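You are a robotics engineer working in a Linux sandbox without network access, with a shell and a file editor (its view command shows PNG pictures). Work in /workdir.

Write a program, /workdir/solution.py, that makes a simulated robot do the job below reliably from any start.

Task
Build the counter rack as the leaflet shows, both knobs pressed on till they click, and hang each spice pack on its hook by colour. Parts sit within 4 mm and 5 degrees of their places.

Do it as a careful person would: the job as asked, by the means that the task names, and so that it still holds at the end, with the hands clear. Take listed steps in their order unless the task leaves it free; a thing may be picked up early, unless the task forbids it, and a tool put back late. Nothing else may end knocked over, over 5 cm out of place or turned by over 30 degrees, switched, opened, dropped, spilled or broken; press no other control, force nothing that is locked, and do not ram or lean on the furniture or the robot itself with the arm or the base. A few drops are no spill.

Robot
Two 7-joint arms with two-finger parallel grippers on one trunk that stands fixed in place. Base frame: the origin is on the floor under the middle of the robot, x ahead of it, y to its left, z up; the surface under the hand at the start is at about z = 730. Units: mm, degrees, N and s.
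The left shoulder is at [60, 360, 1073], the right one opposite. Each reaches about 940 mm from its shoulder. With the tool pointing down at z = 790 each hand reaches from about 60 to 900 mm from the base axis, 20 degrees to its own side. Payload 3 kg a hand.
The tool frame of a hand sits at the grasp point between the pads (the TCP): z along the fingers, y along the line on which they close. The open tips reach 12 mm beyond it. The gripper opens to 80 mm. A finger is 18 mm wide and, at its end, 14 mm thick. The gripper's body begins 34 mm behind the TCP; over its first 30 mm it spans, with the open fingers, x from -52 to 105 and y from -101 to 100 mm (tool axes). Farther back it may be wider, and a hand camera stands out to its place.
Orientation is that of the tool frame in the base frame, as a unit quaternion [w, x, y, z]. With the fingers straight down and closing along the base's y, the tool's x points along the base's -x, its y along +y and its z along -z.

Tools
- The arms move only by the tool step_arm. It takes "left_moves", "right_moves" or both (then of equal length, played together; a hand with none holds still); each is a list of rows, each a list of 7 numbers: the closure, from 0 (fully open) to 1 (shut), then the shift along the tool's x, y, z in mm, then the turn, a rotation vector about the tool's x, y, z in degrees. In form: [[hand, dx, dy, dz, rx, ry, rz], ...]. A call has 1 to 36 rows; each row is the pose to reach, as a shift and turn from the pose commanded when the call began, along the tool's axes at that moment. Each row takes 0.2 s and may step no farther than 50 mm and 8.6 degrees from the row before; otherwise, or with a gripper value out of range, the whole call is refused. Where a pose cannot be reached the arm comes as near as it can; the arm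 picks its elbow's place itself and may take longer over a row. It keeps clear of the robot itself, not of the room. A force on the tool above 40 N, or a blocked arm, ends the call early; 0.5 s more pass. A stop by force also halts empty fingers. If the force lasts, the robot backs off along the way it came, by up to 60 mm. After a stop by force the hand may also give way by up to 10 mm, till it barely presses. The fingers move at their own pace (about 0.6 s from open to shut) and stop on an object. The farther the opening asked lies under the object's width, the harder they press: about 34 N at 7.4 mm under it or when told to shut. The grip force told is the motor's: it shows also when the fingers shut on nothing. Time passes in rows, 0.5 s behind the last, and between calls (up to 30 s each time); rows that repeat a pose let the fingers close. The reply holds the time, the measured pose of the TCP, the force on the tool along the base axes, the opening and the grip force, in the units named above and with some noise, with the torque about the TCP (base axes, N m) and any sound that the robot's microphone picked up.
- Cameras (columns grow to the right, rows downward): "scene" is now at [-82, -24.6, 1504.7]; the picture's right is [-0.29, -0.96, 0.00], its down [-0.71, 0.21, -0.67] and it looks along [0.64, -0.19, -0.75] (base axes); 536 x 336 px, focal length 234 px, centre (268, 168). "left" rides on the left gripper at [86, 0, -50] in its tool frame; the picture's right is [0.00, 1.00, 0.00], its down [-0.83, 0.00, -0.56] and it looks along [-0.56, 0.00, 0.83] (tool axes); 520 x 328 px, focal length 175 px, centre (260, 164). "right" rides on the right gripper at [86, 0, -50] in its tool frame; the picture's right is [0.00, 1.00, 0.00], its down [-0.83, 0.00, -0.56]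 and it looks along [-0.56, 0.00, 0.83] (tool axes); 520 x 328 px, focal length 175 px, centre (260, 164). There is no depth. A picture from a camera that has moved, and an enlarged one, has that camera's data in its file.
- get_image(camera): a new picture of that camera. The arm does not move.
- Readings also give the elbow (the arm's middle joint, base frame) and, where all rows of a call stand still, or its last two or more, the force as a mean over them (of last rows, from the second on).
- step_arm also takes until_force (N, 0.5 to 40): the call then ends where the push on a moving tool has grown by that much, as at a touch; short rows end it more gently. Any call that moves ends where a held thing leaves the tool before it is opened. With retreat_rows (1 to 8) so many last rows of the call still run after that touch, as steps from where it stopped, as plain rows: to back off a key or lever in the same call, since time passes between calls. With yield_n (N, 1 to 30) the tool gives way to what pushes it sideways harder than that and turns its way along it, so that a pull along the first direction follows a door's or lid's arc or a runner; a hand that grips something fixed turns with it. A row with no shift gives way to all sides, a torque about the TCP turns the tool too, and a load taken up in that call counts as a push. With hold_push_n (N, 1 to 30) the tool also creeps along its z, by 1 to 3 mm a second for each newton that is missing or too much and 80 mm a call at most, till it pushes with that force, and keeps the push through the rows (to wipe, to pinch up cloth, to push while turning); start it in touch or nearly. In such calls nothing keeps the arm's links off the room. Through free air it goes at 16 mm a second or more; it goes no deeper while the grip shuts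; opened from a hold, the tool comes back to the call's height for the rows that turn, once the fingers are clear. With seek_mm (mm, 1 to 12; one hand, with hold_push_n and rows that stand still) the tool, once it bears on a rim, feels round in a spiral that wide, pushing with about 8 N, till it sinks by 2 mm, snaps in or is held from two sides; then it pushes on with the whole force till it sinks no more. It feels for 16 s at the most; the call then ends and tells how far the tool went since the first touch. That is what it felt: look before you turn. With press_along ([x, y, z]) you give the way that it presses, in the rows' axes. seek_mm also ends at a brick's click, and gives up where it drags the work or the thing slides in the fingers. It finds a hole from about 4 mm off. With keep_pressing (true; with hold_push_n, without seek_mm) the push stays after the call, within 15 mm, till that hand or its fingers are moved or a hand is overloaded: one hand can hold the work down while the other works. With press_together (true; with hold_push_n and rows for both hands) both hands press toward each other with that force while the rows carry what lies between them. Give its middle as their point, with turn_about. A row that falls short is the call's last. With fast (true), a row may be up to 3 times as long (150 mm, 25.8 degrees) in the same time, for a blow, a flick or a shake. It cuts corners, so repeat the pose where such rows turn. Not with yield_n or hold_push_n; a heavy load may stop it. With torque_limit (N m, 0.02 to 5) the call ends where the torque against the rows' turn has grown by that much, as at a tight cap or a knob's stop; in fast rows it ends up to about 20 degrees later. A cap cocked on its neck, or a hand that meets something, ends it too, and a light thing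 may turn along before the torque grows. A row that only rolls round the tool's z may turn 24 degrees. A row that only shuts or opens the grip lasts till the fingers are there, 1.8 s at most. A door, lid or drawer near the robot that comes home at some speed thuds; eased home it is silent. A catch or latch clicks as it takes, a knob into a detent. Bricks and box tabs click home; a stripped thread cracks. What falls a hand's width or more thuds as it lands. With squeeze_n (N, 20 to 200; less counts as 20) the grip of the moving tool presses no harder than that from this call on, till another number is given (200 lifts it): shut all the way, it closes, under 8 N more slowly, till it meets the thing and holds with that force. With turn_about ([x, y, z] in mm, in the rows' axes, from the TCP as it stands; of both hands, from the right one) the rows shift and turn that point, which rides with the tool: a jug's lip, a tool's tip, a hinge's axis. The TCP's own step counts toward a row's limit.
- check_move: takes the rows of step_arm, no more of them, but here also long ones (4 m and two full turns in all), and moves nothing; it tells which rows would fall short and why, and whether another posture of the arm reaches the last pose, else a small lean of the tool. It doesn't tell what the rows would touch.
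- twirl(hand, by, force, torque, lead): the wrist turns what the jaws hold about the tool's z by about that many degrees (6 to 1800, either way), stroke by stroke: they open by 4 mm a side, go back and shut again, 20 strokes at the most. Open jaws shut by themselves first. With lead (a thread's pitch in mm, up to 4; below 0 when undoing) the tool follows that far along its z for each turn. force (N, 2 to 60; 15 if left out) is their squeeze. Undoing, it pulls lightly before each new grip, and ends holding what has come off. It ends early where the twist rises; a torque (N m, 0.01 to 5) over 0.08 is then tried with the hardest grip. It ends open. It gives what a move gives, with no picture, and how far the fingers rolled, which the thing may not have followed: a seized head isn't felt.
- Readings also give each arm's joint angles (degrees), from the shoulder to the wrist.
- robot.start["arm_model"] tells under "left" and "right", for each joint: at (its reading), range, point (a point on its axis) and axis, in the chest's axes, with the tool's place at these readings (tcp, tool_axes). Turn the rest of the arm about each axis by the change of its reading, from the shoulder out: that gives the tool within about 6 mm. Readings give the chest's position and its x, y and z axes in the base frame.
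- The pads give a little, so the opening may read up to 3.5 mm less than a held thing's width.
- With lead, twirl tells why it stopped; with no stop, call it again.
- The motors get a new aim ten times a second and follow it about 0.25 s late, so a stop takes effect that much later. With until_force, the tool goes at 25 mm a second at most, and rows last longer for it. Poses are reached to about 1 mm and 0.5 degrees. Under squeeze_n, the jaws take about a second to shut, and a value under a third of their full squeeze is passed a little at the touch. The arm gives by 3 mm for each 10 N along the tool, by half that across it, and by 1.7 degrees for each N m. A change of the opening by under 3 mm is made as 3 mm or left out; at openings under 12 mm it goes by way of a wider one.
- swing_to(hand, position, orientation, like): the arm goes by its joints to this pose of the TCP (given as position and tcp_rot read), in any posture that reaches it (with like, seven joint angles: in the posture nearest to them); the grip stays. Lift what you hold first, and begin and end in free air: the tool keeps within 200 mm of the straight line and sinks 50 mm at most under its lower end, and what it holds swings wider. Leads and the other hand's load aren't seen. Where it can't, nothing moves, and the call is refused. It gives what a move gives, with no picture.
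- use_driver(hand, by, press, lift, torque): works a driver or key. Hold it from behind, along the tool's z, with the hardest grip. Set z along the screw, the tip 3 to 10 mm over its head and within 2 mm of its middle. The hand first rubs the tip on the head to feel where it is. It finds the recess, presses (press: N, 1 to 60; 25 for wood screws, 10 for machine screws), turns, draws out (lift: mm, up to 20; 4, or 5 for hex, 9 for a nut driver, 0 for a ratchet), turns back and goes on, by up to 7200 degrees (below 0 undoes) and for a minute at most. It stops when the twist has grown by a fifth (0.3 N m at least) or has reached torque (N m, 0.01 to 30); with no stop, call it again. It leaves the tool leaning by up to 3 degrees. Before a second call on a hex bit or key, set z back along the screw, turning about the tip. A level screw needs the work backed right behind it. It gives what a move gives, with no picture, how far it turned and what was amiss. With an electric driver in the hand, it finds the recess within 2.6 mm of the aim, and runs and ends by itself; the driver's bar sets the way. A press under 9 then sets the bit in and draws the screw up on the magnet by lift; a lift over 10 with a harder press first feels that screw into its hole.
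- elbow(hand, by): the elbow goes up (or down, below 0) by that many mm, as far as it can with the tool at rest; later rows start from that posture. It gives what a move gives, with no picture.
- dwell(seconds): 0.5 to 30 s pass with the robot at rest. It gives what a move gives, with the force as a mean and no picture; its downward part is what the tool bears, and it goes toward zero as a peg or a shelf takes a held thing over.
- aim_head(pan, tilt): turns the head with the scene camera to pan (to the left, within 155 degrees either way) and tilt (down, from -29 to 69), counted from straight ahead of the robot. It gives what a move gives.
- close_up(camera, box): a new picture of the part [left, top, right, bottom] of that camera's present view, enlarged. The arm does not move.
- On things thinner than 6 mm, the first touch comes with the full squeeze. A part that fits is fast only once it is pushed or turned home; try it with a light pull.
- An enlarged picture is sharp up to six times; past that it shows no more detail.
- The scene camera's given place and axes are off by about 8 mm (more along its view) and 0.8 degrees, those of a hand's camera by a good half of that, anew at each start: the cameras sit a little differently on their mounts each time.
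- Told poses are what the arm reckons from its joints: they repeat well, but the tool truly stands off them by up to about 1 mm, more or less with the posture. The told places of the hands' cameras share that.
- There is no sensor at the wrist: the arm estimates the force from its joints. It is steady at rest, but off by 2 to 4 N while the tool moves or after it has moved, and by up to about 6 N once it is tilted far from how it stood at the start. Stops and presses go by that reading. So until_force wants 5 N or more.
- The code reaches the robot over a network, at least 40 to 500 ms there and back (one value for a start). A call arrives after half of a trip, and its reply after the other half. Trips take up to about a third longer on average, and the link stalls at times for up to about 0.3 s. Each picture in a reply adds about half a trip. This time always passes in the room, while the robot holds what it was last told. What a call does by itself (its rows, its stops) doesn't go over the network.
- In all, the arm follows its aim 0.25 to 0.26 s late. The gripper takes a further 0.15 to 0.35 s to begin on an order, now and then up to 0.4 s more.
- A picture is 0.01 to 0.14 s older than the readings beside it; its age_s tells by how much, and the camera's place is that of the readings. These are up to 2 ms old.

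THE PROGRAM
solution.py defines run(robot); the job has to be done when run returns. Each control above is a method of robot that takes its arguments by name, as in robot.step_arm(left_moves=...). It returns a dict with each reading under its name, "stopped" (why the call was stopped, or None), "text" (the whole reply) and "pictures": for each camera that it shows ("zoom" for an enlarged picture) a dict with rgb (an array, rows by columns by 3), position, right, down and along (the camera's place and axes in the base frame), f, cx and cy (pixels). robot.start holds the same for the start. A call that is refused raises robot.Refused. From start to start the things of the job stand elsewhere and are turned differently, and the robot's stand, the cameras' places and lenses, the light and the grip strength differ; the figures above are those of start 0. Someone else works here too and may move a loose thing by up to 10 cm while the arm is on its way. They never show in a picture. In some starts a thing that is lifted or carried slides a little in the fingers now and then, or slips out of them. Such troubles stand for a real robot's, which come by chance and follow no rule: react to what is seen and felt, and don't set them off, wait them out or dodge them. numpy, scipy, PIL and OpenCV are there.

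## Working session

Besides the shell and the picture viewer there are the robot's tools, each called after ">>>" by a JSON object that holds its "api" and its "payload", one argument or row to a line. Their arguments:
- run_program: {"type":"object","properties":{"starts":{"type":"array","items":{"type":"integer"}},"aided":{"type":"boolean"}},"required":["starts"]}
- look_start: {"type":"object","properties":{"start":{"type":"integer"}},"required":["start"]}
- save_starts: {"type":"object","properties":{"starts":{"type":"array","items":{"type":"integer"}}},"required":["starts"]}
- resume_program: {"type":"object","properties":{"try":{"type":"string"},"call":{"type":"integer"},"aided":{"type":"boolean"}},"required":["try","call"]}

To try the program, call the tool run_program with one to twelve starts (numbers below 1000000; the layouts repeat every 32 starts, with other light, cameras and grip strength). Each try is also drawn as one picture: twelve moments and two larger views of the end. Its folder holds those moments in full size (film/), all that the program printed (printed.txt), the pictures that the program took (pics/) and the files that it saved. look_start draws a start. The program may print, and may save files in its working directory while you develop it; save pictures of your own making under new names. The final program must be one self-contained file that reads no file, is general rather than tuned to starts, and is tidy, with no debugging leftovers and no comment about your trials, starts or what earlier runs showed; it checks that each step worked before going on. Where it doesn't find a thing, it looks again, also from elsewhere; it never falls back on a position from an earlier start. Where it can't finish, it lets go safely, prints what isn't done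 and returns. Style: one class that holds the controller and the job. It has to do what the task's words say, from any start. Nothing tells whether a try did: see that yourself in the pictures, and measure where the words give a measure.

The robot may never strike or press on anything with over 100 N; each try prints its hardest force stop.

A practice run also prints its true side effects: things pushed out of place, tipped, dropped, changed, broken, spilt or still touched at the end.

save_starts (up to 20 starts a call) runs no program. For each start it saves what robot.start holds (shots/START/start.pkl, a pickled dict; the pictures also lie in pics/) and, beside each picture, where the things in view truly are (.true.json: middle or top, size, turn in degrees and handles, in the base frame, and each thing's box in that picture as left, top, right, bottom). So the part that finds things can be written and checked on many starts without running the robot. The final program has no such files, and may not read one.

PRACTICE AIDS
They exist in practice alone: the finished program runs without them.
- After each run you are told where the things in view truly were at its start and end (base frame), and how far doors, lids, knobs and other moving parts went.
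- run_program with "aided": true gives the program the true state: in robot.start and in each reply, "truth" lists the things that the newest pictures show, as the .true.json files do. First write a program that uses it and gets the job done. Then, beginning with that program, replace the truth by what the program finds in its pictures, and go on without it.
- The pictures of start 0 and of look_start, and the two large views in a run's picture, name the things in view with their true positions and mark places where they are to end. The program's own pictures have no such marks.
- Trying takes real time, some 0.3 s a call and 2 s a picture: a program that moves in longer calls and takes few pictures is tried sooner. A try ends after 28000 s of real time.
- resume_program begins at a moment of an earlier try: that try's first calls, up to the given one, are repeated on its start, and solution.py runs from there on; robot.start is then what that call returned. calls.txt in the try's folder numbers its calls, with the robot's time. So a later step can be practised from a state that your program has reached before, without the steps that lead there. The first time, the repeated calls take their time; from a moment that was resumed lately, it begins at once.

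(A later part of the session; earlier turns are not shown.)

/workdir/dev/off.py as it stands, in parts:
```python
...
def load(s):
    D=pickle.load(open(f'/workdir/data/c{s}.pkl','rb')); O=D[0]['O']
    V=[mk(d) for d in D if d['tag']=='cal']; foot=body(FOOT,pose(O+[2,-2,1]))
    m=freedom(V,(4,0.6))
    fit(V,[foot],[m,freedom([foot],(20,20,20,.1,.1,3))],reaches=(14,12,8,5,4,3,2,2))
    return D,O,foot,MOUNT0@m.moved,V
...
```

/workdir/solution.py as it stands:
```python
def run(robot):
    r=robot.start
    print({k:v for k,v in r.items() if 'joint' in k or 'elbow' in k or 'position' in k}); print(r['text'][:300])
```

```bash
cd /workdir && cat dev/debug.py dev/off.py mk.sh; ls runs | tail -30; nproc; free -g
```

```text
# ================================================================ practice only
import pickle, time, traceback, functools, os
from PIL import Image
np.set_printoptions(precision=1, suppress=True, linewidth=200)
_LOG = open('log.txt', 'w'); _T0 = time.time(); _S = Bag(me=None, n=0, calls=0, events=[], views=None)
NAMES = {id(k): n for k, n in zip([FOOT, POST, RAIL, KNOB, HOOK, SIGN, *PACKS], ['foot', 'post', 'rail', 'knob', 'hook', 'sign', 'pepper', 'turmeric', 'chilli', 'cinnamon'])}
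SHAPES = {id(k.shape): NAMES[id(k)] for k in [FOOT, POST, RAIL, KNOB, HOOK, SIGN, *PACKS]}; SHAPES[id(BOARD)] = 'board'
def L(*a): print(f'{time.time()-_T0:4.0f} c{_S.calls}', *a, file=_LOG, flush=True)
def P(T):
    if T is None: return 'None'
    T = inverse(_S.me.board.pose) @ T
    return f"{T[:3,3]}{Rotation.from_matrix(T[:3,:3]).as_euler('ZYX', degrees=True)}".replace('  ', ' ')
def TP(T):
    T = inverse(_S.me.board.pose) @ T; l, y = lean_and_yaw(T); return f"{T[:3,3]} y{y:.0f} l{l[:2].round()}"
def six(T): return np.r_[T[:3, 3], turn_of(T)]
def sheet(name, views, things, others):
    _S.n += 1; ims = []
    for v in views:
        im = np.uint8(255 * (v.image.clip(0, 255) / 255) ** .7)
        for k, t in enumerate(things):
            for p in outline(t, v, hulls_of([*others, *things]), 3).pixels:
                x, y = np.round(p).astype(int); im[y, x] = [(0, 255, 255), (255, 0, 255), (0, 255, 0), (0, 0, 255)][k % 4]
        ims.append(im[4:332, 8:528] if len(v.cover) > 1 else im[::-1, ::-1])
    Image.fromarray(np.hstack(ims)).save(f'd{_S.n:03}_{name}.jpg', quality=92, subsampling=0); return f'd{_S.n:03}'
def dump(name, views, bodies, **more):
    pickle.dump(dict(views=[dict(png=cv2.imencode('.png', v.rgb)[1], **{k: x for k, x in vars(v).items() if k not in ('image', 'edges', 'paints', 'rgb', 'cover')}, cover=[([s.corners for s in c.shape.solids], c.pose) for c in v.cover]) for v in views],
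                     bodies=[(SHAPES[id(b.shape)], b.pose) for b in bodies], tints=_S.me.tints, **more), open(f'{name}.pkl', 'wb'))
def wrapm(name):
    def deco(f):
        old = getattr(RackBuilder, name); setattr(RackBuilder, name, lambda self, *a, **k: f(old, self, *a, **k))
    return deco
def wrapf(name):
    def deco(f):
        old = globals()[name]; globals()[name] = lambda *a, **k: f(old, *a, **k)
    return deco
@wrapf('view_of')
def _(old, pic, *a):
    v = old(pic, *a); v.rgb = np.asarray(pic['rgb']); return v
@wrapm('shoot')
def _(old, s, cam, *a, **k):
    _S.calls += 1; v = old(s, cam, *a, **k); v.camera = cam; return v
@wrapm('order')
def _(old, s, control, **k):
    _S.calls += 1
    try: old(s, control, **k)
    finally:
        r = s.reply; heard = r['text'].partition('heard')[2].split('\n')[0]
        if r['stopped'] or heard or control == 'elbow' or 'seek_mm' in k: L('   ', control, k.get('by', ''), (r['stopped'] or '')[:70], heard, r[s.hand + '_wrist_force'], TP(s.tool()))
@wrapf('fit')
def _(old, views, things, freedoms, others=(), *a, **k):
    q = old(views, things, freedoms, others, *a, **k); _S.fit = (views, things, others); return q
@wrapm('look')
def _(old, s, zone, *a, **k):
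    _S.views = old(s, zone, *a, **k); return _S.views
@wrapm('calibrate')
def _(old, s, cam, views, *f):
    b = s.mounts[cam]
    try: old(s, cam, views, *f)
    finally: L('calibrate', cam, len(views), six(inverse(b) @ s.mounts[cam]), six(s.foot.pose), np.multiply(100, s.tints.get(cam, 0)))
@wrapm('find_foot')
def _(old, s):
    old(s); L('foot', six(s.foot.pose))
@wrapf('search')
def _(old, kind, views, known, zone, dice, hints=()):
    f = old(kind, views, known, zone, dice, hints); _S.found = f
    if f.score > .2: L('  search', NAMES[id(kind)], f'{f.score:.2f}', P(f.pose))
    return f
@wrapm('survey')
def _(old, s, zone, *a):
    K = [body(b.shape, b.pose) for b in s.known()]; old(s, zone, *a); n = sheet('survey', _S.views, s.known()[1:], [s.board]); dump(n, _S.views, K, zone=zone)
    L('survey', n, apply(inverse(s.board.pose), zone.middle), 'missing', [NAMES[id(p.kind)] for p in s.parts if p.pose is None])
@wrapm('locate')
def _(old, s, part, h):
    zone = s.zone(apply(h, part.shape.middle), part.shape.radius + 25); _S.found = None; keep = _S.views
    try: return old(s, part, h)
    finally:
        if _S.found:
            n = sheet('locate', _S.views, [_S.found] if _S.found.score > -1 else [], s.known(part)); dump(n, _S.views, s.known(part), zone=zone, kind=NAMES[id(part.kind)], hint=h); L('locate', n, NAMES[id(part.kind)])
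        _S.views = keep
@wrapm('lose')
def _(old, s, part):
    L('  lose', NAMES[id(part.kind)], P(part.pose)); old(s, part)
@wrapf('refit')
def _(old, *a):
    r = old(*a); _S.fits.append((r, _S.fit)); return r
@wrapm('measure')
def _(old, s, part, place=None):
    b = part.pose; _S.fits = []; q, base = old(s, part, place); _S.fit = [f for r, f in _S.fits if r.pose is part.pose][0]; n = sheet('measure', *_S.fit); bases = [x.part for x in place.bases] if place else []
    dump(n, _S.fit[0], [body(part.shape, b), *bases, *_S.fit[2]], nb=len(bases), tool=s.tool(), held=part is s.held, result=part.pose)
    F = s.tool() if part is s.held else pose(middle_of(part)); M = pose(apply(bases[0].pose, place.seat)) if place else None
    L('  measure', n, f'{q:.2f}', [round(100 * r.share) for r, f in _S.fits][1:], len(_S.fit[0]), 'hand' if part is s.held else 'free', six(inverse(F) @ part.pose @ inverse(b) @ F), 'base', six(inverse(M) @ base @ inverse(bases[0].pose) @ M) if place else '')
    return q, base
@wrapm('offset')
def _(old, s, place):
    o = old(s, place); p = place.part; m = pose(p.shape.middle); L('  offset', f'{o:.2f}', six(inverse(nearest(p.kind, s.seat(place), p.pose) @ m) @ p.pose @ m)); return o
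@wrapm('plan')
def _(old, s, part, place):
    t = time.process_time(); p = old(s, part, place)
    L('plan', place and place.name, f'{p.cost:.0f} {time.process_time()-t:.1f}s', *((p.hand, 'w', p.grip.width, TP(p.take.tool), p.take.opening, f'{p.take.cost:.0f}', '->', TP(p.give.tool), p.give.opening, f'{p.give.cost:.0f}') if p.cost < np.inf else ())); return p
@wrapm('fingers')
def _(old, s, w):
    old(s, w)
    if w == 0: L('  grip', s.reply[s.hand + '_grip_width'], s.reply[s.hand + '_wrist_force'], np.round(s.reply[s.hand + '_joint angles']))
@wrapm('press')
def _(old, s, kind, home, feel):
    a = s.tool()[:3, 3] - home[:3, 3]; r = old(s, kind, home, feel); L('  press', r, feel, 'from', a, 'to', s.tool()[:3, 3] - home[:3, 3], s.reply[s.hand + '_wrist_force'])
    if not r: _S.events.append('miss ' + NAMES[id(kind)])
    return r
@wrapm('thread')
def _(old, s, way):
    r = old(s, way); L('  thread', r, s.tool()[:3, 3] - way[-1][:3, 3], s.reply[s.hand + '_wrist_force']); return r
@wrapm('lay_down')
def _(old, s, give):
    _S.events.append('laid ' + NAMES[id(s.held.kind)] + ' ' + s.hand[0]); old(s, give)
@wrapm('attempt')
def _(old, s, place):
    L('=====', place.name)
    pickle.dump(dict(mounts=s.mounts, tints=s.tints, hand=s.hand, opening=s.opening, foot=s.foot.pose, board=s.board.pose, arms=s.arms, lenses={k: {**p, 'rgb': np.asarray(p['rgb']).shape} for k, p in s.robot.start['pictures'].items()},
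                     parts=[(p.pose, p.last, p.tries) for p in s.parts], places=[[k for k, p in enumerate(s.parts) if p is pl.part] for pl in s.places]), open(f'state_{_S.calls}.pkl', 'wb'))
    if len(_S.events) > MAXEV: raise KeyError('too many events')
    try: old(s, place)
    except Exception as e:
        L('TROUBLE', repr(e)); _S.events.append(f'{place.name}: {e}'[:60].replace('the ', '')); raise
MAXEV = 12
@wrapm('feel_foot')
def _(old, s):
    h = old(s); L('feel', h); return h
RESUME = None
def run(robot):
    if RESUME:
        st = pickle.load(open(RESUME, 'rb')); r = dict(robot.dwell(seconds=0.5)); _S.calls = 1
        r['pictures'] = {k: {**p, 'rgb': np.zeros(p['rgb'], np.uint8)} for k, p in st['lenses'].items()}
        robot.start = r; globals()['arm_from'] = lambda start, hand: st['arms'][hand]
    _S.me = s = RackBuilder(robot)
    if RESUME:
        s.mounts, s.tints, s.hand, s.opening, s.foot.pose, s.board.pose = (st[k] for k in ('mounts', 'tints', 'hand', 'opening', 'foot', 'board'))
        for p, x in zip(s.parts, st['parts']): p.pose, p.last, p.tries = x
        for pl, k in zip(s.places, st['places']): pl.part = s.parts[k[0]] if k else None
    try: s.build()
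    except Exception: print(traceback.format_exc()[-900:])
    print(f'{time.time()-_T0:.0f}s cpu {time.process_time():.0f}', '; '.join(_S.events))
import glob,pickle,time,sys,os
os.environ.setdefault('OPENBLAS_NUM_THREADS','1')
for _f in sorted(glob.glob('/workdir/src/*.py')): exec(compile(open(_f).read(),_f,'exec'))
np.set_printoptions(precision=2,suppress=True,linewidth=170)
MOUNT0=pose([86,0,-50],np.array([[0,-.8285,-.56],[1,0,0],[0,-.56,.8285]]))
from functools import lru_cache
@lru_cache(None)
def hs(w): return Bag(solids=[solid('x',box(*b.T)) for b in hand_boxes(w)[:8]])
def mk(d,mount=MOUNT0):
    v=view_of(d['pic'],d['tool']@mount,[body(hs(round(d['w'])),d['tool'])]); v.tag=d['tag']; v.tool=d['tool']; v.d=d; return v
def draw(view,things,others=(),gam=0.7):
    im=np.uint8(255*(view.image.clip(0,255)/255)**gam)
    for k,t in enumerate(things):
        o=outline(t,view,hulls_of([*others,*things]),2)
        for p in o.pixels: x,y=np.round(p).astype(int); im[y,x]=[(0,255,255),(255,0,255),(0,255,0),(0,0,255)][k%4]
    return im
def mont(ims,path='/tmp/a.png',cols=3,rot=True,sc=1):
    from PIL import Image
    ims=[i[::-1,::-1] if rot else i for i in ims]
    h=max(i.shape[0] for i in ims);w=max(i.shape[1] for i in ims)
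    M=np.zeros((h*((len(ims)+cols-1)//cols),w*cols,3),np.uint8)
    for k,i in enumerate(ims): M[k//cols*h:k//cols*h+i.shape[0],k%cols*w:k%cols*w+i.shape[1]]=i if i.ndim==3 else i[...,None]
    if sc!=1: M=cv2.resize(M,None,fx=sc,fy=sc,interpolation=cv2.INTER_AREA if sc<1 else cv2.INTER_CUBIC)
    Image.fromarray(M).save(path)
def load(s):
    D=pickle.load(open(f'/workdir/data/c{s}.pkl','rb')); O=D[0]['O']
    V=[mk(d) for d in D if d['tag']=='cal']; foot=body(FOOT,pose(O+[2,-2,1]))
    m=freedom(V,(4,0.6))
    fit(V,[foot],[m,freedom([foot],(20,20,20,.1,.1,3))],reaches=(14,12,8,5,4,3,2,2))
    return D,O,foot,MOUNT0@m.moved,V
STARTS=(3,5,6,7,8,12,15)
KINDS=dict(zip(['foot','post','rail','knob','hook','sign','pepper','turmeric','chilli','cinnamon'],[FOOT,POST,RAIL,KNOB,HOOK,SIGN,*PACKS]))
MODELS={k:v.shape for k,v in KINDS.items()}; MODELS['board']=BOARD
def replay(path):
    D=Bag(**pickle.load(open(path,'rb'))); V=[]
    for d in D.views:
        rgb=cv2.imdecode(d['png'],1)
        v=view_of(dict(rgb=rgb,f=d['f'],cx=d['centre'][0]+.5,cy=d['centre'][1]+.5),d['pose'],[screen(c,p) for c,p in d['cover']],d['doubt'])
        v.camera=d['camera']; v.rgb=rgb; v.paints=paints_in(v,D.tints[v.camera]); V.append(v)
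    D.views=V; names=[n for n,p in D.bodies]; D.bodies=[body(MODELS[n],p) for n,p in D.bodies]
    for n,b in zip(names,D.bodies): b.name=n; b.kind=KINDS.get(n)
    D.board=[b for b in D.bodies if b.name=='board'][0]
    return D
def P(D,T):
    T=inverse(D.board.pose)@T
    return f"{T[:3,3].round(1)}{Rotation.from_matrix(T[:3,:3]).as_euler('ZYX',degrees=True).round(1)}"
def six(T): return np.r_[T[:3,3],turn_of(T)]
def show(D,things,others=None):
    return [draw(v,things,D.bodies if others is None else others)[::(1 if v.camera=='scene' else -1),::(1 if v.camera=='scene' else -1)] for v in D.views]
def restore(path):
    st=pickle.load(open(path,'rb')); s=RackBuilder.__new__(RackBuilder)
    s.dice=np.random.default_rng(1); s.arms=st['arms']; s.held=s.grip=None; s.main='right'
    s.foot=body(FOOT.shape,st['foot']); s.board=body(BOARD,st['board']); s.places=leaflet(s.foot)
    s.parts=[Bag(kind=p.kind,shape=p.kind.shape) for p in s.places]
    s.mounts,s.tints,s.hand,s.opening=(st[k] for k in ('mounts','tints','hand','opening'))
    for p,x in zip(s.parts,st['parts']): p.pose,p.last,p.tries=x
    for pl,k in zip(s.places,st['places']): pl.part=s.parts[k[0]] if k else None
    return s
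def TP(s,T):
    T=inverse(s.board.pose)@T; l,y=lean_and_yaw(T); return f"{T[:3,3].round(1)} y{y:.0f} l{l[:2].round()}"
def PL(s,p): return f'{p.cost:.0f} '+(f'{p.hand} w{p.grip.width} {TP(s,p.take.tool)} {p.take.opening} {p.take.cost:.0f} -> {TP(s,p.give.tool)} {p.give.opening} {p.give.cost:.0f}' if p.cost<np.inf else '')
#!/bin/sh
# mk.sh [debug|final] [extra files]
cd /workdir; m=$1; shift
cat src/*.py > solution.py
[ "$m" = debug ] && cat dev/debug.py "$@" >> solution.py
python -m py_compile solution.py && wc -l solution.py
002_start0
003_start0
004_start0
005_start0
005_start1
005_start2
005_start3
006_start5
007_start12
007_start15
007_start3
007_start6
007_start7
007_start8
008_start0
009_start0
010_start0
011_start0
012_start0
013_start0
013_start3
013_start5
014_start0
014_start3
014_start5
014_start6
014_start7
014_start8
015_start8
2
               total        used        free      shared  buff/cache   available
Mem:               3           0           3           0           0           3
Swap:              0           0           0
```

```bash
cd /workdir && ls runs/014_start0 | grep -v '^d[0-9]' | grep -v state_ ; ls runs/014_start0/film; grep -v "search\|measure" runs/014_start6/log.txt | tail -70 | cut -c1-220
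```

```text
calls.txt
film
film.png
log.txt
pics
printed.txt
solution.py
00_0s.png
01_25s.png
02_56s.png
03_96s.png
04_126s.png
05_164s.png
06_223s.png
07_282s.png
08_354s.png
09_490s.png
10_610s.png
11_746s.png
 533 c169     elbow 40.89228153617364   [-0.3, 1.6, -0.6] [-161.8 -196.   279.7] y-33 l[4. 7.]
 544 c173 survey d028 [ -45. -270.   20.] missing ['knob', 'hook']
 558 c178     elbow 36.80700078321934   [0.1, 1.1, -1.1] [ 86.7  45.8 280.8] y-162 l[ 3. -7.]
 560 c179 survey d029 [-45.   0.  20.] missing ['knob', 'hook']
 577 c184 survey d030 [-45. 290.  20.] missing ['knob']
 589 c189 survey d031 [-160.  200.   20.] missing []
 600 c194 locate d032 knob
 603 c194 plan right knob 39 3.0s right w 20 [-179.2  212.3   16.3] y85 l[-0.  0.] 38 13 -> [  26.5 -139.2  196.5] y41 l[-0.  0.] 38 21
 619 c199   grip 18.8 [-0.1, 0.4, 1.8] [ 26.  29.   7. 134. -14.  19. -35.]
 668 c211     step_arm   : snap [-0.5, 2.4, 20.9] [  27.6 -139.5  195.9] y41 l[-2.  1.]
 670 c212   press True False from [ 0.3  0.2 14.1] to [3.2 0.3 0.3] [-0.7, 1.9, 25.1]
 680 c216   offset 0.85 [-1.2  3.1  0.9  1.3 -0.4  0.2]
 690 c221 locate d037 knob
 690 c221 ===== hook 1
 703 c226 locate d038 hook
 704 c226 plan hook 1 119 0.6s right w 14 [  6.6 232.2  36. ] y89 l[-31.  -1.] 32 34 -> [ 23.  103.8 200.7] y90 l[-30.   0.] 32 45
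 717 c232   grip 12.6 [-0.6, 1.1, 0.5] [ 32.  55.   3.  77. -30.  70. -40.]
 753 c244     step_arm  stopped in row 19 (right hand): the force on the tool changed by as mu  [0.1, 2.9, 1.9] [ 22.4 102.3 199.5] y91 l[-30.  -0.]
 753 c244   press True False from [-0.9 -0.2 17.4] to [ 0.6  0.2 -1.6] [0.1, 2.9, 1.9]
 759 c248   offset 0.26 [ 0.4 -0.1 -0.5  0.8 -1.1  0. ]
 759 c248 ===== hook 2
 771 c253 locate d043 hook
 771 c253 plan hook 2 62 0.6s right w 16 [-37.3 277.9  27.4] y16 l[ 2. -4.] 34 12 -> [ 19.7  32.  194.3] y0 l[-0. -0.] 34 41
 789 c260   grip 15.1 [-1.3, 1.1, 2.4] [ 39.  43.  -6. 105.   4.  29.  16.]
 847 c287     step_arm  stopped in row 8 (right hand): the force on the tool changed by as muc  [-2.8, 1.6, 2.4] [ 18.9  32.4 207.5] y-0 l[-0. -3.]
 847 c287   press False False from [ 0.1  0.  17.6] to [ 0.9  0.3 12.6] [-2.8, 1.6, 2.4]
 866 c295     step_arm  stopped in row 6 (right hand): the force on the tool changed by as muc  [-1.7, 0.6, 0.7] [ 19.7  32.1 209.1] y-0 l[-0. -4.]
 866 c295   press False False from [-0.2 -0.2 16.8] to [ 0.5  0.1 14.3] [-1.7, 0.6, 0.7]
 936 c309     step_arm    [-4.4, 5.0, 7.1] [ 20.8  32.9 208.7] y-1 l[-0. -4.]
 940 c310     step_arm  stopped in row 5 (right hand): the force on the tool changed by as muc  [-3.0, 2.2, 1.1] [ 20.8  32.4 209.1] y-0 l[ 0. -3.]
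 940 c310   press False True from [ 1.1  0.  16.9] to [ 4.  -0.2 12.2] [-3.0, 2.2, 1.1]
1011 c321     step_arm    [-2.8, -1.5, 6.8] [ 19.4  35.9 209.2] y1 l[-0. -2.]
1016 c322     step_arm  stopped in row 5 (right hand): the force on the tool changed by as muc  [-2.2, -0.5, 2.3] [ 18.5  36.1 209.4] y1 l[-0. -3.]
1016 c322   press False True from [ 0.5 -0.4 16.6] to [ 0.2  3.3 12.5] [-2.2, -0.5, 2.3]
1097 c330     step_arm    [-1.8, 0.4, 5.5] [ 17.2  35.3 195.4] y0 l[-0. -3.]
1102 c331   press True True from [ 0.1  0.2 16.5] to [ 0.5  2.5 -3.1] [-1.9, 0.7, 8.8]
1111 c335   offset 1.20 [-4.3  1.6  1.4  0.8  3.2  0.1]
1122 c340 locate d056 hook
1122 c340   lose hook [ 18.8 33.7 179.9][0.1 3.2 0.8]
1122 c340 TROUBLE RuntimeError('its part is not where it was put')
1125 c341 ===== hook 2
1136 c346 survey d057 [-5.2 33.6 20. ] missing ['hook']
1149 c351 locate d058 hook
1149 c351 plan hook 2 67 0.5s right w 16 [-158.8  284.4   25.6] y34 l[ 12. -18.] 34 16 -> [ 19.7  32.  194.3] y0 l[-0. -0.] 34 41
1170 c359   grip 15.1 [-0.3, -0.6, 0.2] [ 39.  33.  -2. 131. -26.   0.  30.]
1197 c366     step_arm  stopped in row 1 (right hand): the force on the tool passed its limit   [-1.4, 3.0, 5.6] [ 19.8  32.5 219.6] y0 l[-0.  5.]
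1197 c366 TROUBLE RuntimeError('the hand met something')
1219 c371 ===== hook 2
1233 c376 locate d061 hook
1234 c376 plan hook 2 83 0.6s right w 14 [-50.7 360.6  35.6] y-155 l[10.  4.] 32 31 -> [ 23.2  32.  202.6] y90 l[ 0. -0.] 32 12
1254 c386   grip 0.0 [-2.0, 1.2, 1.3] [  10.   56.   33.   89.  -25.   42. -156.]
1256 c387 TROUBLE RuntimeError('the fingers did not close on the part as planned')
1257 c388 ===== hook 2
1270 c393 locate d063 hook
1271 c393 plan hook 2 69 0.5s right w 16 [-167.   240.1   26.4] y179 l[ -1. -22.] 34 15 -> [ 19.7  32.  194.3] y-180 l[-0. -0.] 34 43
1287 c398   grip 15.1 [-2.5, -0.8, 2.1] [ 11.  32.  23. 129. -92.  23. -64.]
1310 c404     step_arm  stopped in row 1 (right hand): the force on the tool passed its limit   [-2.4, 0.9, 5.3] [ 26.9  32.9 220.9] y-180 l[ 0. -2.]
1310 c404 TROUBLE RuntimeError('the hand met something')
1342 c410 ===== hook 2
1356 c415 locate d066 hook
1357 c415 plan hook 2 77 0.8s right w 14 [-50.9 359.8  34.7] y23 l[21.  2.] 32 19 -> [ 23.2  32.  202.6] y-90 l[ 0. -0.] 32 18
1374 c421   grip 0.0 [-1.7, 1.3, 2.0] [ 12.  49.  27. 102.  -0.  21.   6.]
1377 c422 TROUBLE RuntimeError('the fingers did not close on the part as planned')
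1379 c423 ===== hook 2
1394 c428 locate d068 hook
1394 c428 plan hook 2 73 0.5s right w 16 [-177.3  238.7   24.5] y-0 l[ 1. 23.] 34 19 -> [ 19.7  32.  194.3] y-180 l[-0. -0.] 34 43
1416 c436   grip 15.1 [0.3, 2.8, 1.5] [ 16.  36.  19. 118.   2.  47.  32.]
1450 c442     step_arm  stopped in row 1 (right hand): the force on the tool passed its limit   [0.3, 1.0, 5.5] [ 27.   33.3 219.7] y-179 l[-0. -1.]
1450 c442 TROUBLE RuntimeError('the hand met something')
1476 c448 ===== hook 2
```

View /workdir/start0/pics/000_scene.png

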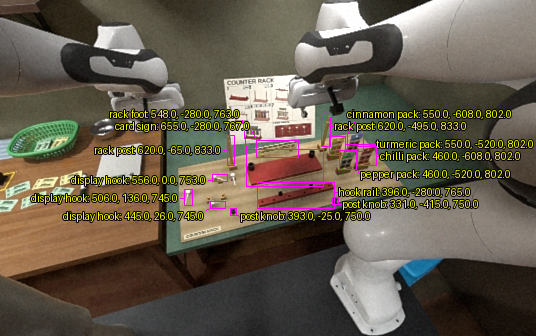

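View /workdir/runs/014_start0/film.png

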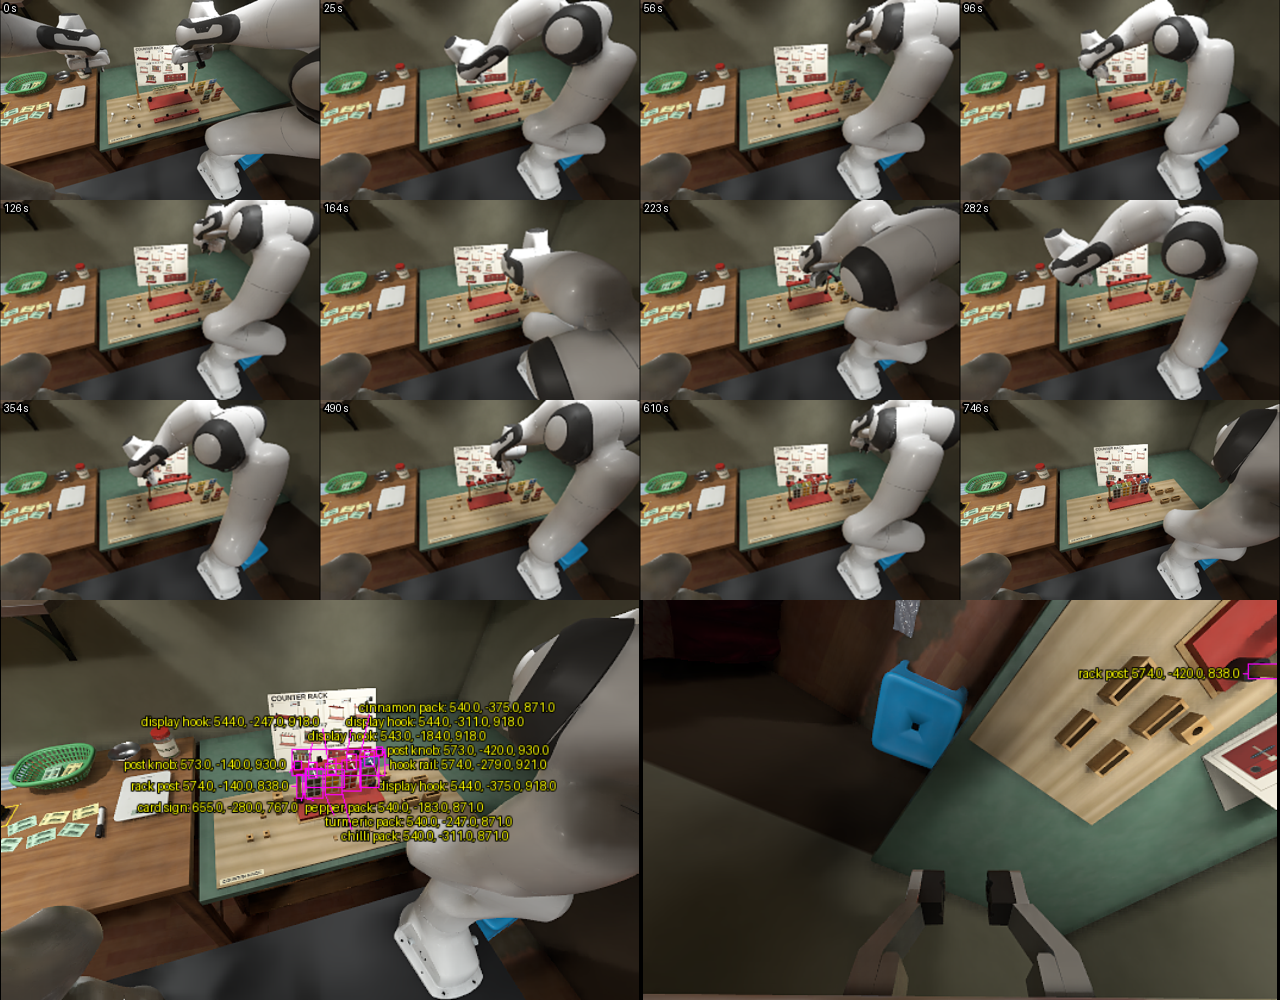

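```bash
cd /workdir && grep -n "=====\|plan\|TROUBLE\|locate" runs/014_start0/log.txt | tail -40 | cut -c1-200; cat runs/014_start0/printed.txt; head -30 runs/014_start0/calls.txt | cut -c1-150
```

```text
198:1234 c455 plan None inf 1.3s
199:1234 c455 TROUBLE RuntimeError('the hand cannot get at its part')
200:1240 c456 ===== sign
202:1253 c461 locate d080 sign
203:1254 c461 plan sign inf 1.4s
204:1255 c461 plan None inf 1.3s
205:1255 c461 TROUBLE RuntimeError('the hand cannot get at its part')
206:1261 c462 ===== sign
208:1271 c467 locate d081 sign
209:1272 c467 plan sign inf 1.2s
210:1273 c467 plan None inf 1.2s
211:1273 c467 TROUBLE RuntimeError('the hand cannot get at its part')
212:1277 c468 ===== sign
214:1290 c473 locate d082 sign
216:1290 c473 TROUBLE RuntimeError('its part is not where it was seen')
217:1292 c474 ===== sign
221:1316 c484 locate d084 sign
222:1317 c484 plan sign inf 1.3s
223:1319 c484 plan None inf 1.2s
224:1319 c484 TROUBLE RuntimeError('the hand cannot get at its part')
225:1324 c485 ===== sign
227:1335 c490 locate d085 sign
228:1336 c490 plan sign inf 1.4s
229:1337 c490 plan None inf 1.3s
230:1337 c490 TROUBLE RuntimeError('the hand cannot get at its part')
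231:1343 c491 ===== sign
233:1354 c496 locate d086 sign
234:1355 c496 plan sign inf 1.3s
235:1357 c496 plan None inf 1.3s
236:1357 c496 TROUBLE RuntimeError('the hand cannot get at its part')
237:1362 c497 ===== sign
239:1373 c502 locate d087 sign
240:1374 c502 plan sign inf 1.2s
241:1375 c502 plan None inf 1.2s
242:1375 c502 TROUBLE RuntimeError('the hand cannot get at its part')
243:1380 c503 ===== sign
245:1389 c508 locate d088 sign
246:1391 c508 plan sign inf 1.2s
247:1392 c508 plan None inf 1.2s
248:1392 c508 TROUBLE RuntimeError('the hand cannot get at its part')
Not done (the hand cannot get at its part): sign
1407s cpu 110 sign: hand cannot get at its part; sign: hand cannot get at its part; sign: hand cannot get at its part; sign: hand cannot get at its part; sign: its part is not where it was seen; sign: hand cannot get at its part; sign: hand cannot get at its part; sign: hand cannot get at its part; sign: hand cannot get at its part; sign: hand cannot get at its part
1 1.3 s step_arm
2 3.9 s swing_to
3 4.8 s step_arm
4 7.8 s swing_to
5 8.0 s close_up
6 8.3 s close_up
7 10.7 s step_arm
8 10.8 s close_up
9 13.8 s step_arm
10 14.2 s close_up
11 18.9 s step_arm
12 19.1 s close_up
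13 21.2 s step_arm
14 21.4 s close_up
15 25.0 s step_arm
16 25.1 s close_up
17 27.8 s step_arm
18 28.0 s close_up
19 32.0 s step_arm
20 32.1 s close_up
21 37.9 s step_arm
22 41.6 s step_arm
23 42.8 s step_arm
24 47.5 s step_arm
25 47.6 s close_up
26 47.9 s close_up
27 48.1 s close_up
28 48.8 s close_up
29 52.0 s step_arm
30 52.1 s close_up
```

```bash
cd /workdir && grep -n "slipped\|left the tool\|thud" runs/01[234]_start*/log.txt | cut -c1-190; echo; sed -n '/===== green pack/,$p' runs/014_start5/log.txt | grep -v "search" | head -60 | cut -c1-200
```

```text
runs/013_start0/log.txt:138: 757 c304     step_arm  stopped in row 19 (right hand): the held thing left the tool; the comm : thud [-1.1, 0.0, -0.6] [-29.9 209.5 200.5] y28 l[-9. -2.]
runs/013_start0/log.txt:139: 757 c304 TROUBLE RuntimeError('the part slipped out of the fingers')
runs/013_start0/log.txt:165: 889 c352     step_arm  stopped in row 13 (right hand): the held thing left the tool; the comm : thud [0.0, 1.6, 2.0] [-35.5 206.7 204.8] y86 l[-15.   1.]
runs/013_start0/log.txt:166: 889 c352 TROUBLE RuntimeError('the part slipped out of the fingers')
runs/014_start5/log.txt:201:1497 c468     step_arm   : thud [-2.2, 0.2, 1.4] [-57.9  76.3 204.4] y90 l[-0.  0.]
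runs/014_start7/log.txt:246:1792 c575     step_arm   : thud [-0.4, -0.5, -1.0] [-58.4 -76.2 203.1] y90 l[ 0. -0.]

1119 c359 ===== green pack
1136 c364 locate d060 pepper
1136 c364 plan green pack 53 0.4s right w 2.4 [ -88.1 -221.   122.6] y90 l[ 1. -0.] 20.4 9 -> [ -5.2 115.  193.8] y90 l[0. 0.] 20.4 43
1144 c367   measure d061 0.74 [] 2 free [-0.  -3.4  0.   0.4  0.1  0.2] base 
1155 c372   grip 2.0 [-1.2, 0.1, 0.5] [  -8.   10.  -10.  142.    6.   29. -113.]
1182 c375   measure d062 0.89 [89, 87] 1 hand [-0.5 -0.2  8.1 -0.8 -7.6 -0.5] base [-0.6  0.7  0.1  0.  -1.1  0.7]
1193 c380   measure d063 0.63 [63, 59] 2 hand [ 0.3  0.1  4.1  0.1  0.8 -0.1] base [-0.5  0.8 -0.6  0.3 -0.9  0.7]
1200 c383   measure d064 0.60 [59, 50] 2 hand [ 1.3  0.  -2.6  0.1 -1.1  0. ] base [-0.7  0.7 -0.4  0.2 -0.9  0.7]
1206 c386   measure d065 0.61 [59, 52] 2 hand [-1.7 -0.1 -0.2 -0.1 -0.  -0. ] base [-0.9  1.  -0.6  0.3 -0.7  0.6]
1227 c391   thread True [-0.1  0.6  0.8] [-1.9, -0.4, 1.5]
1237 c395   measure d066 0.24 [] 2 free [ 2.9 -1.9 -0.5  0.6 -2.8  0.4] base [ 0.5  0.7 -0.2  0.1  0.2  1.7]
1237 c395   offset inf [ 2.2 -0.1  0.   0.8 -3.1  0.5]
1248 c400 locate d067 pepper
1248 c400   lose pepper [ 0.4 96.7 71.4][ 0.5 -3.1 0.7]
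1248 c400 TROUBLE RuntimeError('its part is not where it was put')
1250 c401 ===== green pack
1261 c406 survey d068 [-2.9 95.8 20. ] missing []
1274 c411 locate d069 pepper
1276 c411 plan green pack 260 2.0s right w 52 [-142.4  126.9   14.8] y22 l[  4. -13.] 70 19 -> [-19.7  96.  120.1] y-180 l[ -0. -75.] 70 187
1279 c411 plan None 157 2.7s right w 52 [-142.4  126.9   14.8] y22 l[  4. -13.] 70 19 -> [-175.   258.7   51.6] y90 l[-52.   0.] 70 84
1297 c415   measure d070 0.66 [] 2 free [1.2 0.5 0.3 1.3 2.9 0.2] base 
1304 c418   grip 49.2 [-1.6, -0.3, 1.3] [ 28.  27.  -7. 148. -36.  -7.  36.]
1325 c422 ===== green pack
1344 c427 locate d071 pepper
1346 c427 plan green pack 218 2.1s right w 52 [-167.6  219.7   16.6] y94 l[29.  5.] 70 40 -> [-18.2  96.  123.8] y-180 l[ -0. -60.] 70 124
1350 c427 plan None 148 3.6s right w 52 [-167.6  219.7   16.6] y94 l[29.  5.] 70 40 -> [-175.   253.    54.1] y90 l[-52.   0.] 70 54
1364 c430   measure d072 0.74 [] 2 free [ 0.6  0.6  0.2 -1.1 -1.8 -0.7] base 
1372 c433   grip 49.2 [-1.5, 0.4, 0.9] [  36.   28.    3.  136.   87.   22. -139.]
1401 c437     elbow 246.0009734632631   [-0.3, -1.9, -0.9] [-71.3  96.5 135.6] y-179 l[  0. -60.]
1403 c438   measure d073 0.88 [88, 69] 1 hand [-0.5 -0.3 -1.7  1.3 -1.6 -0.5] base [-0.1 -0.8 -0.4  0.5 -1.2  2.5]
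1408 c441   measure d074 0.86 [87, 72] 1 hand [ 0.1  0.1  0.   0.1  0.1 -0. ] base [-0.2 -0.8 -0.6  0.9 -1.   2.5]
1420 c444   thread True [ 0.4 -0.1 -0.3] [-1.4, 0.1, -0.8]
1427 c447   measure d075 0.86 [] 1 free [-2.9  1.1 -3.2  0.2 -1.1 -1.7] base [-2.1 -0.1 -0.3  0.4 -1.8  0.3]
1427 c447   offset 0.79 [-0.7  0.3 -3.1  0.1 -1.4 -2. ]
1439 c450     elbow 32.16897160445819   [-1.7, 0.7, 0.0] [-14.9 155.2 280.3] y-82 l[8. 1.]
1453 c455 locate d076 pepper
1453 c455 TROUBLE RuntimeError('its part does not sit right')
1456 c456 ===== green pack
1468 c461 locate d077 pepper
1468 c461 plan green pack 90 0.3s right w 2.4 [-10.2  77.6 190.4] y88 l[-0. -1.] 13.0 46 -> [ -5.2  77.  193.8] y90 l[-0.  0.] 20.4 44
1476 c464   measure d078 0.76 [] 2 free [0.3 0.5 0.  0.4 0.6 0.6] base 
1483 c467   grip 2.0 [-1.1, -0.9, 0.5] [ 61.  16. -45. 127.  17.  42. -84.]
1497 c468     step_arm   : thud [-2.2, 0.2, 1.4] [-57.9  76.3 204.4] y90 l[-0.  0.]
1500 c470   measure d079 0.73 [73, 74] 2 hand [-0.2 -0.2  2.7 -0.3  2.3 -0.5] base [ 1.   1.2  0.7 -0.4 -1.8  1.1]
1512 c475   measure d080 0.72 [72, 66] 2 hand [-0.6 -0.2 -0.2 -0.1 -0.  -0.1] base [ 1.6  1.5 -0.3  0.2 -0.3 -0.7]
1521 c476   thread True [-0.4  0.2 -0.5] [-2.0, 1.0, 1.5]
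1530 c480   measure d081 0.28 [] 2 free [ 1.2 -2.1 -0.8 -1.3 -0.8 -1. ] base [ 0.8  1.7  0.5 -0.1  0.1  0.4]
1530 c480   offset inf [-2.2  0.  -1.   1.   0.6 -1. ]
1543 c485 locate d082 pepper
1543 c485   lose pepper [-2.4 94.8 70.3][179.  0.6  1. ]
1543 c485 TROUBLE RuntimeError('its part is not where it was put')
1545 c486 ===== green pack
1574 c496 locate d083 pepper
1574 c496 survey d084 [-3.  95.9 20. ] missing ['pepper']
1588 c501 survey d085 [ -45. -270.   20.] missing ['pepper']
1595 c504     elbow 36.861420099269935   [-0.5, 0.6, 0.4] [ -68.1 -129.6  281.2] y81 l[-8.  1.]
1604 c507 survey d086 [-45.   0.  20.] missing ['pepper']
1617 c512     elbow 115.02791903775096   [0.1, 1.7, -0.1] [ 76.1 307.8 280.6] y-173 l[ 1. -8.]
1618 c513 TROUBLE RuntimeError('the arm fell short')
1620 c514 ===== green pack
```

```bash
cd /workdir && python - <<'E'
import json,glob,numpy as np
for s in sorted(glob.glob('shots/*'),key=lambda x:int(x.split('/')[1])):
    T={}
    for f in glob.glob(s+'/**/*scene*.true.json',recursive=True):
        d=json.load(open(f)); d=d if isinstance(d,list) else d.get('things',d)
        for t in d: T.setdefault(t['name'],[]).append(t)
    if s.endswith('/0'): print(T['card sign'])
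    k=[k for k in T['rack foot'][0] if 'mid' in k or 'top' in k][0]
    o=np.array(T['rack foot'][0][k]); o[2]=740
    print(s.split('/')[1],o[:2].round(),*[(n[:4],*[(np.array(t[k])-o).round().astype(int).tolist() for t in T.get(n,[])]) for n in ('card sign','pepper pack','hook rail','post knob')])
E
```

```text
[{'name': 'card sign', 'centre': [655.0, -280.0, 767.0], 'size': [200.0, 2.0, 55.0], 'yaw': -90.0, 'tilt': 0, 'foot_top_z': [740.0, 795.0], 'box': [256, 140, 298, 157]}]Traceback (most recent call last):
  File "<stdin>", line 9, in <module>
IndexError: index 2 is out of bounds for axis 0 with size 2
```

```bash
cd /workdir && python - <<'E'
import json,glob,numpy as np
for s in sorted(glob.glob('shots/*'),key=lambda x:int(x.split('/')[1])):
    T={}
    for f in glob.glob(s+'/**/*scene*.true.json',recursive=True):
        d=json.load(open(f)); d=d if isinstance(d,list) else d.get('things',d)
        for t in d: T.setdefault(t['name'],[]).append(t)
    k='centre'
    if 'rack foot' not in T: continue
    o=np.array(T['rack foot'][0][k]); o[2]=740
    print(s.split('/')[1],o[:2].round(),*[n[5:8]+''.join(str((np.array(t[k])-o).round().astype(int).tolist()[:2]).replace(' ','') for t in T.get(n,[])) for n in ('card sign','hook rail','post knob','display hook')])
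E
```

```text
0 [ 548. -280.] sig[107,0] rai[-152,0] kno[-155,255][-217,-135] ay [-17,225][-103,306][8,280][-42,416]
1 [ 598. -280.] sig[107,0] rai[-125,20] kno[-201,107][-189,-196] ay [-33,205][-101,255][-17,280][-164,341]
2 [ 598. -330.] sig[107,0] rai[-125,-39] kno[-143,186][-213,-285] ay [-17,225][-102,280][-43,334][-134,380]
3 [ 548. -280.] sig[107,0] rai[-152,0] kno[-106,151][-125,-192] ay [-26,221][-102,280][7,339][-102,335]
4 [ 598. -280.] sig[107,0] rai[-122,67] kno[-201,229][-158,-222] ay [-17,225][2,317][-17,280][-6,413]
5 [ 597. -280.] sig[108,0] rai[-164,-32] kno[-180,254][-162,-205] ay [26,243][-120,265][10,347][-27,423]
6 [ 648. -280.] sig[107,0] rai[-127,19] kno[-179,213][-192,-134] ay [-17,225][-169,277][-55,273][-42,348]
7 [ 498. -280.] sig[107,0] rai[-122,-7] kno ay [-17,225][-102,280][9,311][-66,354]
8 [ 598. -330.] sig[107,0] rai[-160,69] kno[-219,264][-201,-234] ay [-31,251][-163,308][-58,312][-106,410]
9 [ 548. -280.] sig[107,0] rai[-152,0] kno[-205,244][-171,-183] ay [-46,201][-180,353][55,390][-72,385]
11 [ 548. -230.] sig[107,0] rai[-214,-197] kno[-197,164][-109,-160] ay [-17,225][-102,280][23,306][-8,383]
13 [ 647. -280.] sig[108,0] rai[-107,-24] kno[-193,210][-184,-102] ay [-16,225][-84,275][-15,276][-79,355]
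14 [ 548. -280.] sig[107,0] rai[-100,-12] kno[-186,186][-182,-256] ay [-20,213][-156,329][-42,287][-96,394]
15 [ 447. -230.] sig[108,0] rai[-118,59] kno[-134,243] ay [-16,225][-101,280][20,301][-81,407]
16 [ 497. -280.] sig[108,0] rai[-151,0] kno[-119,184][-192,-203] ay [-16,225][-82,277][92,344][-66,400]
17 [ 598. -330.] sig[107,0] rai[-167,23] kno[-173,215][-214,-179] ay [-17,225][-20,397][3,250][-115,402]
18 [ 547. -230.] sig[108,0] rai[-151,0] kno[-110,131][-218,-253] ay [-52,198][-84,269][14,299][-62,372]
19 [ 598. -330.] sig[107,0] rai[-214,49] kno[-137,122][-170,-140] ay [-24,217][-102,280][-2,319][-109,350]
```

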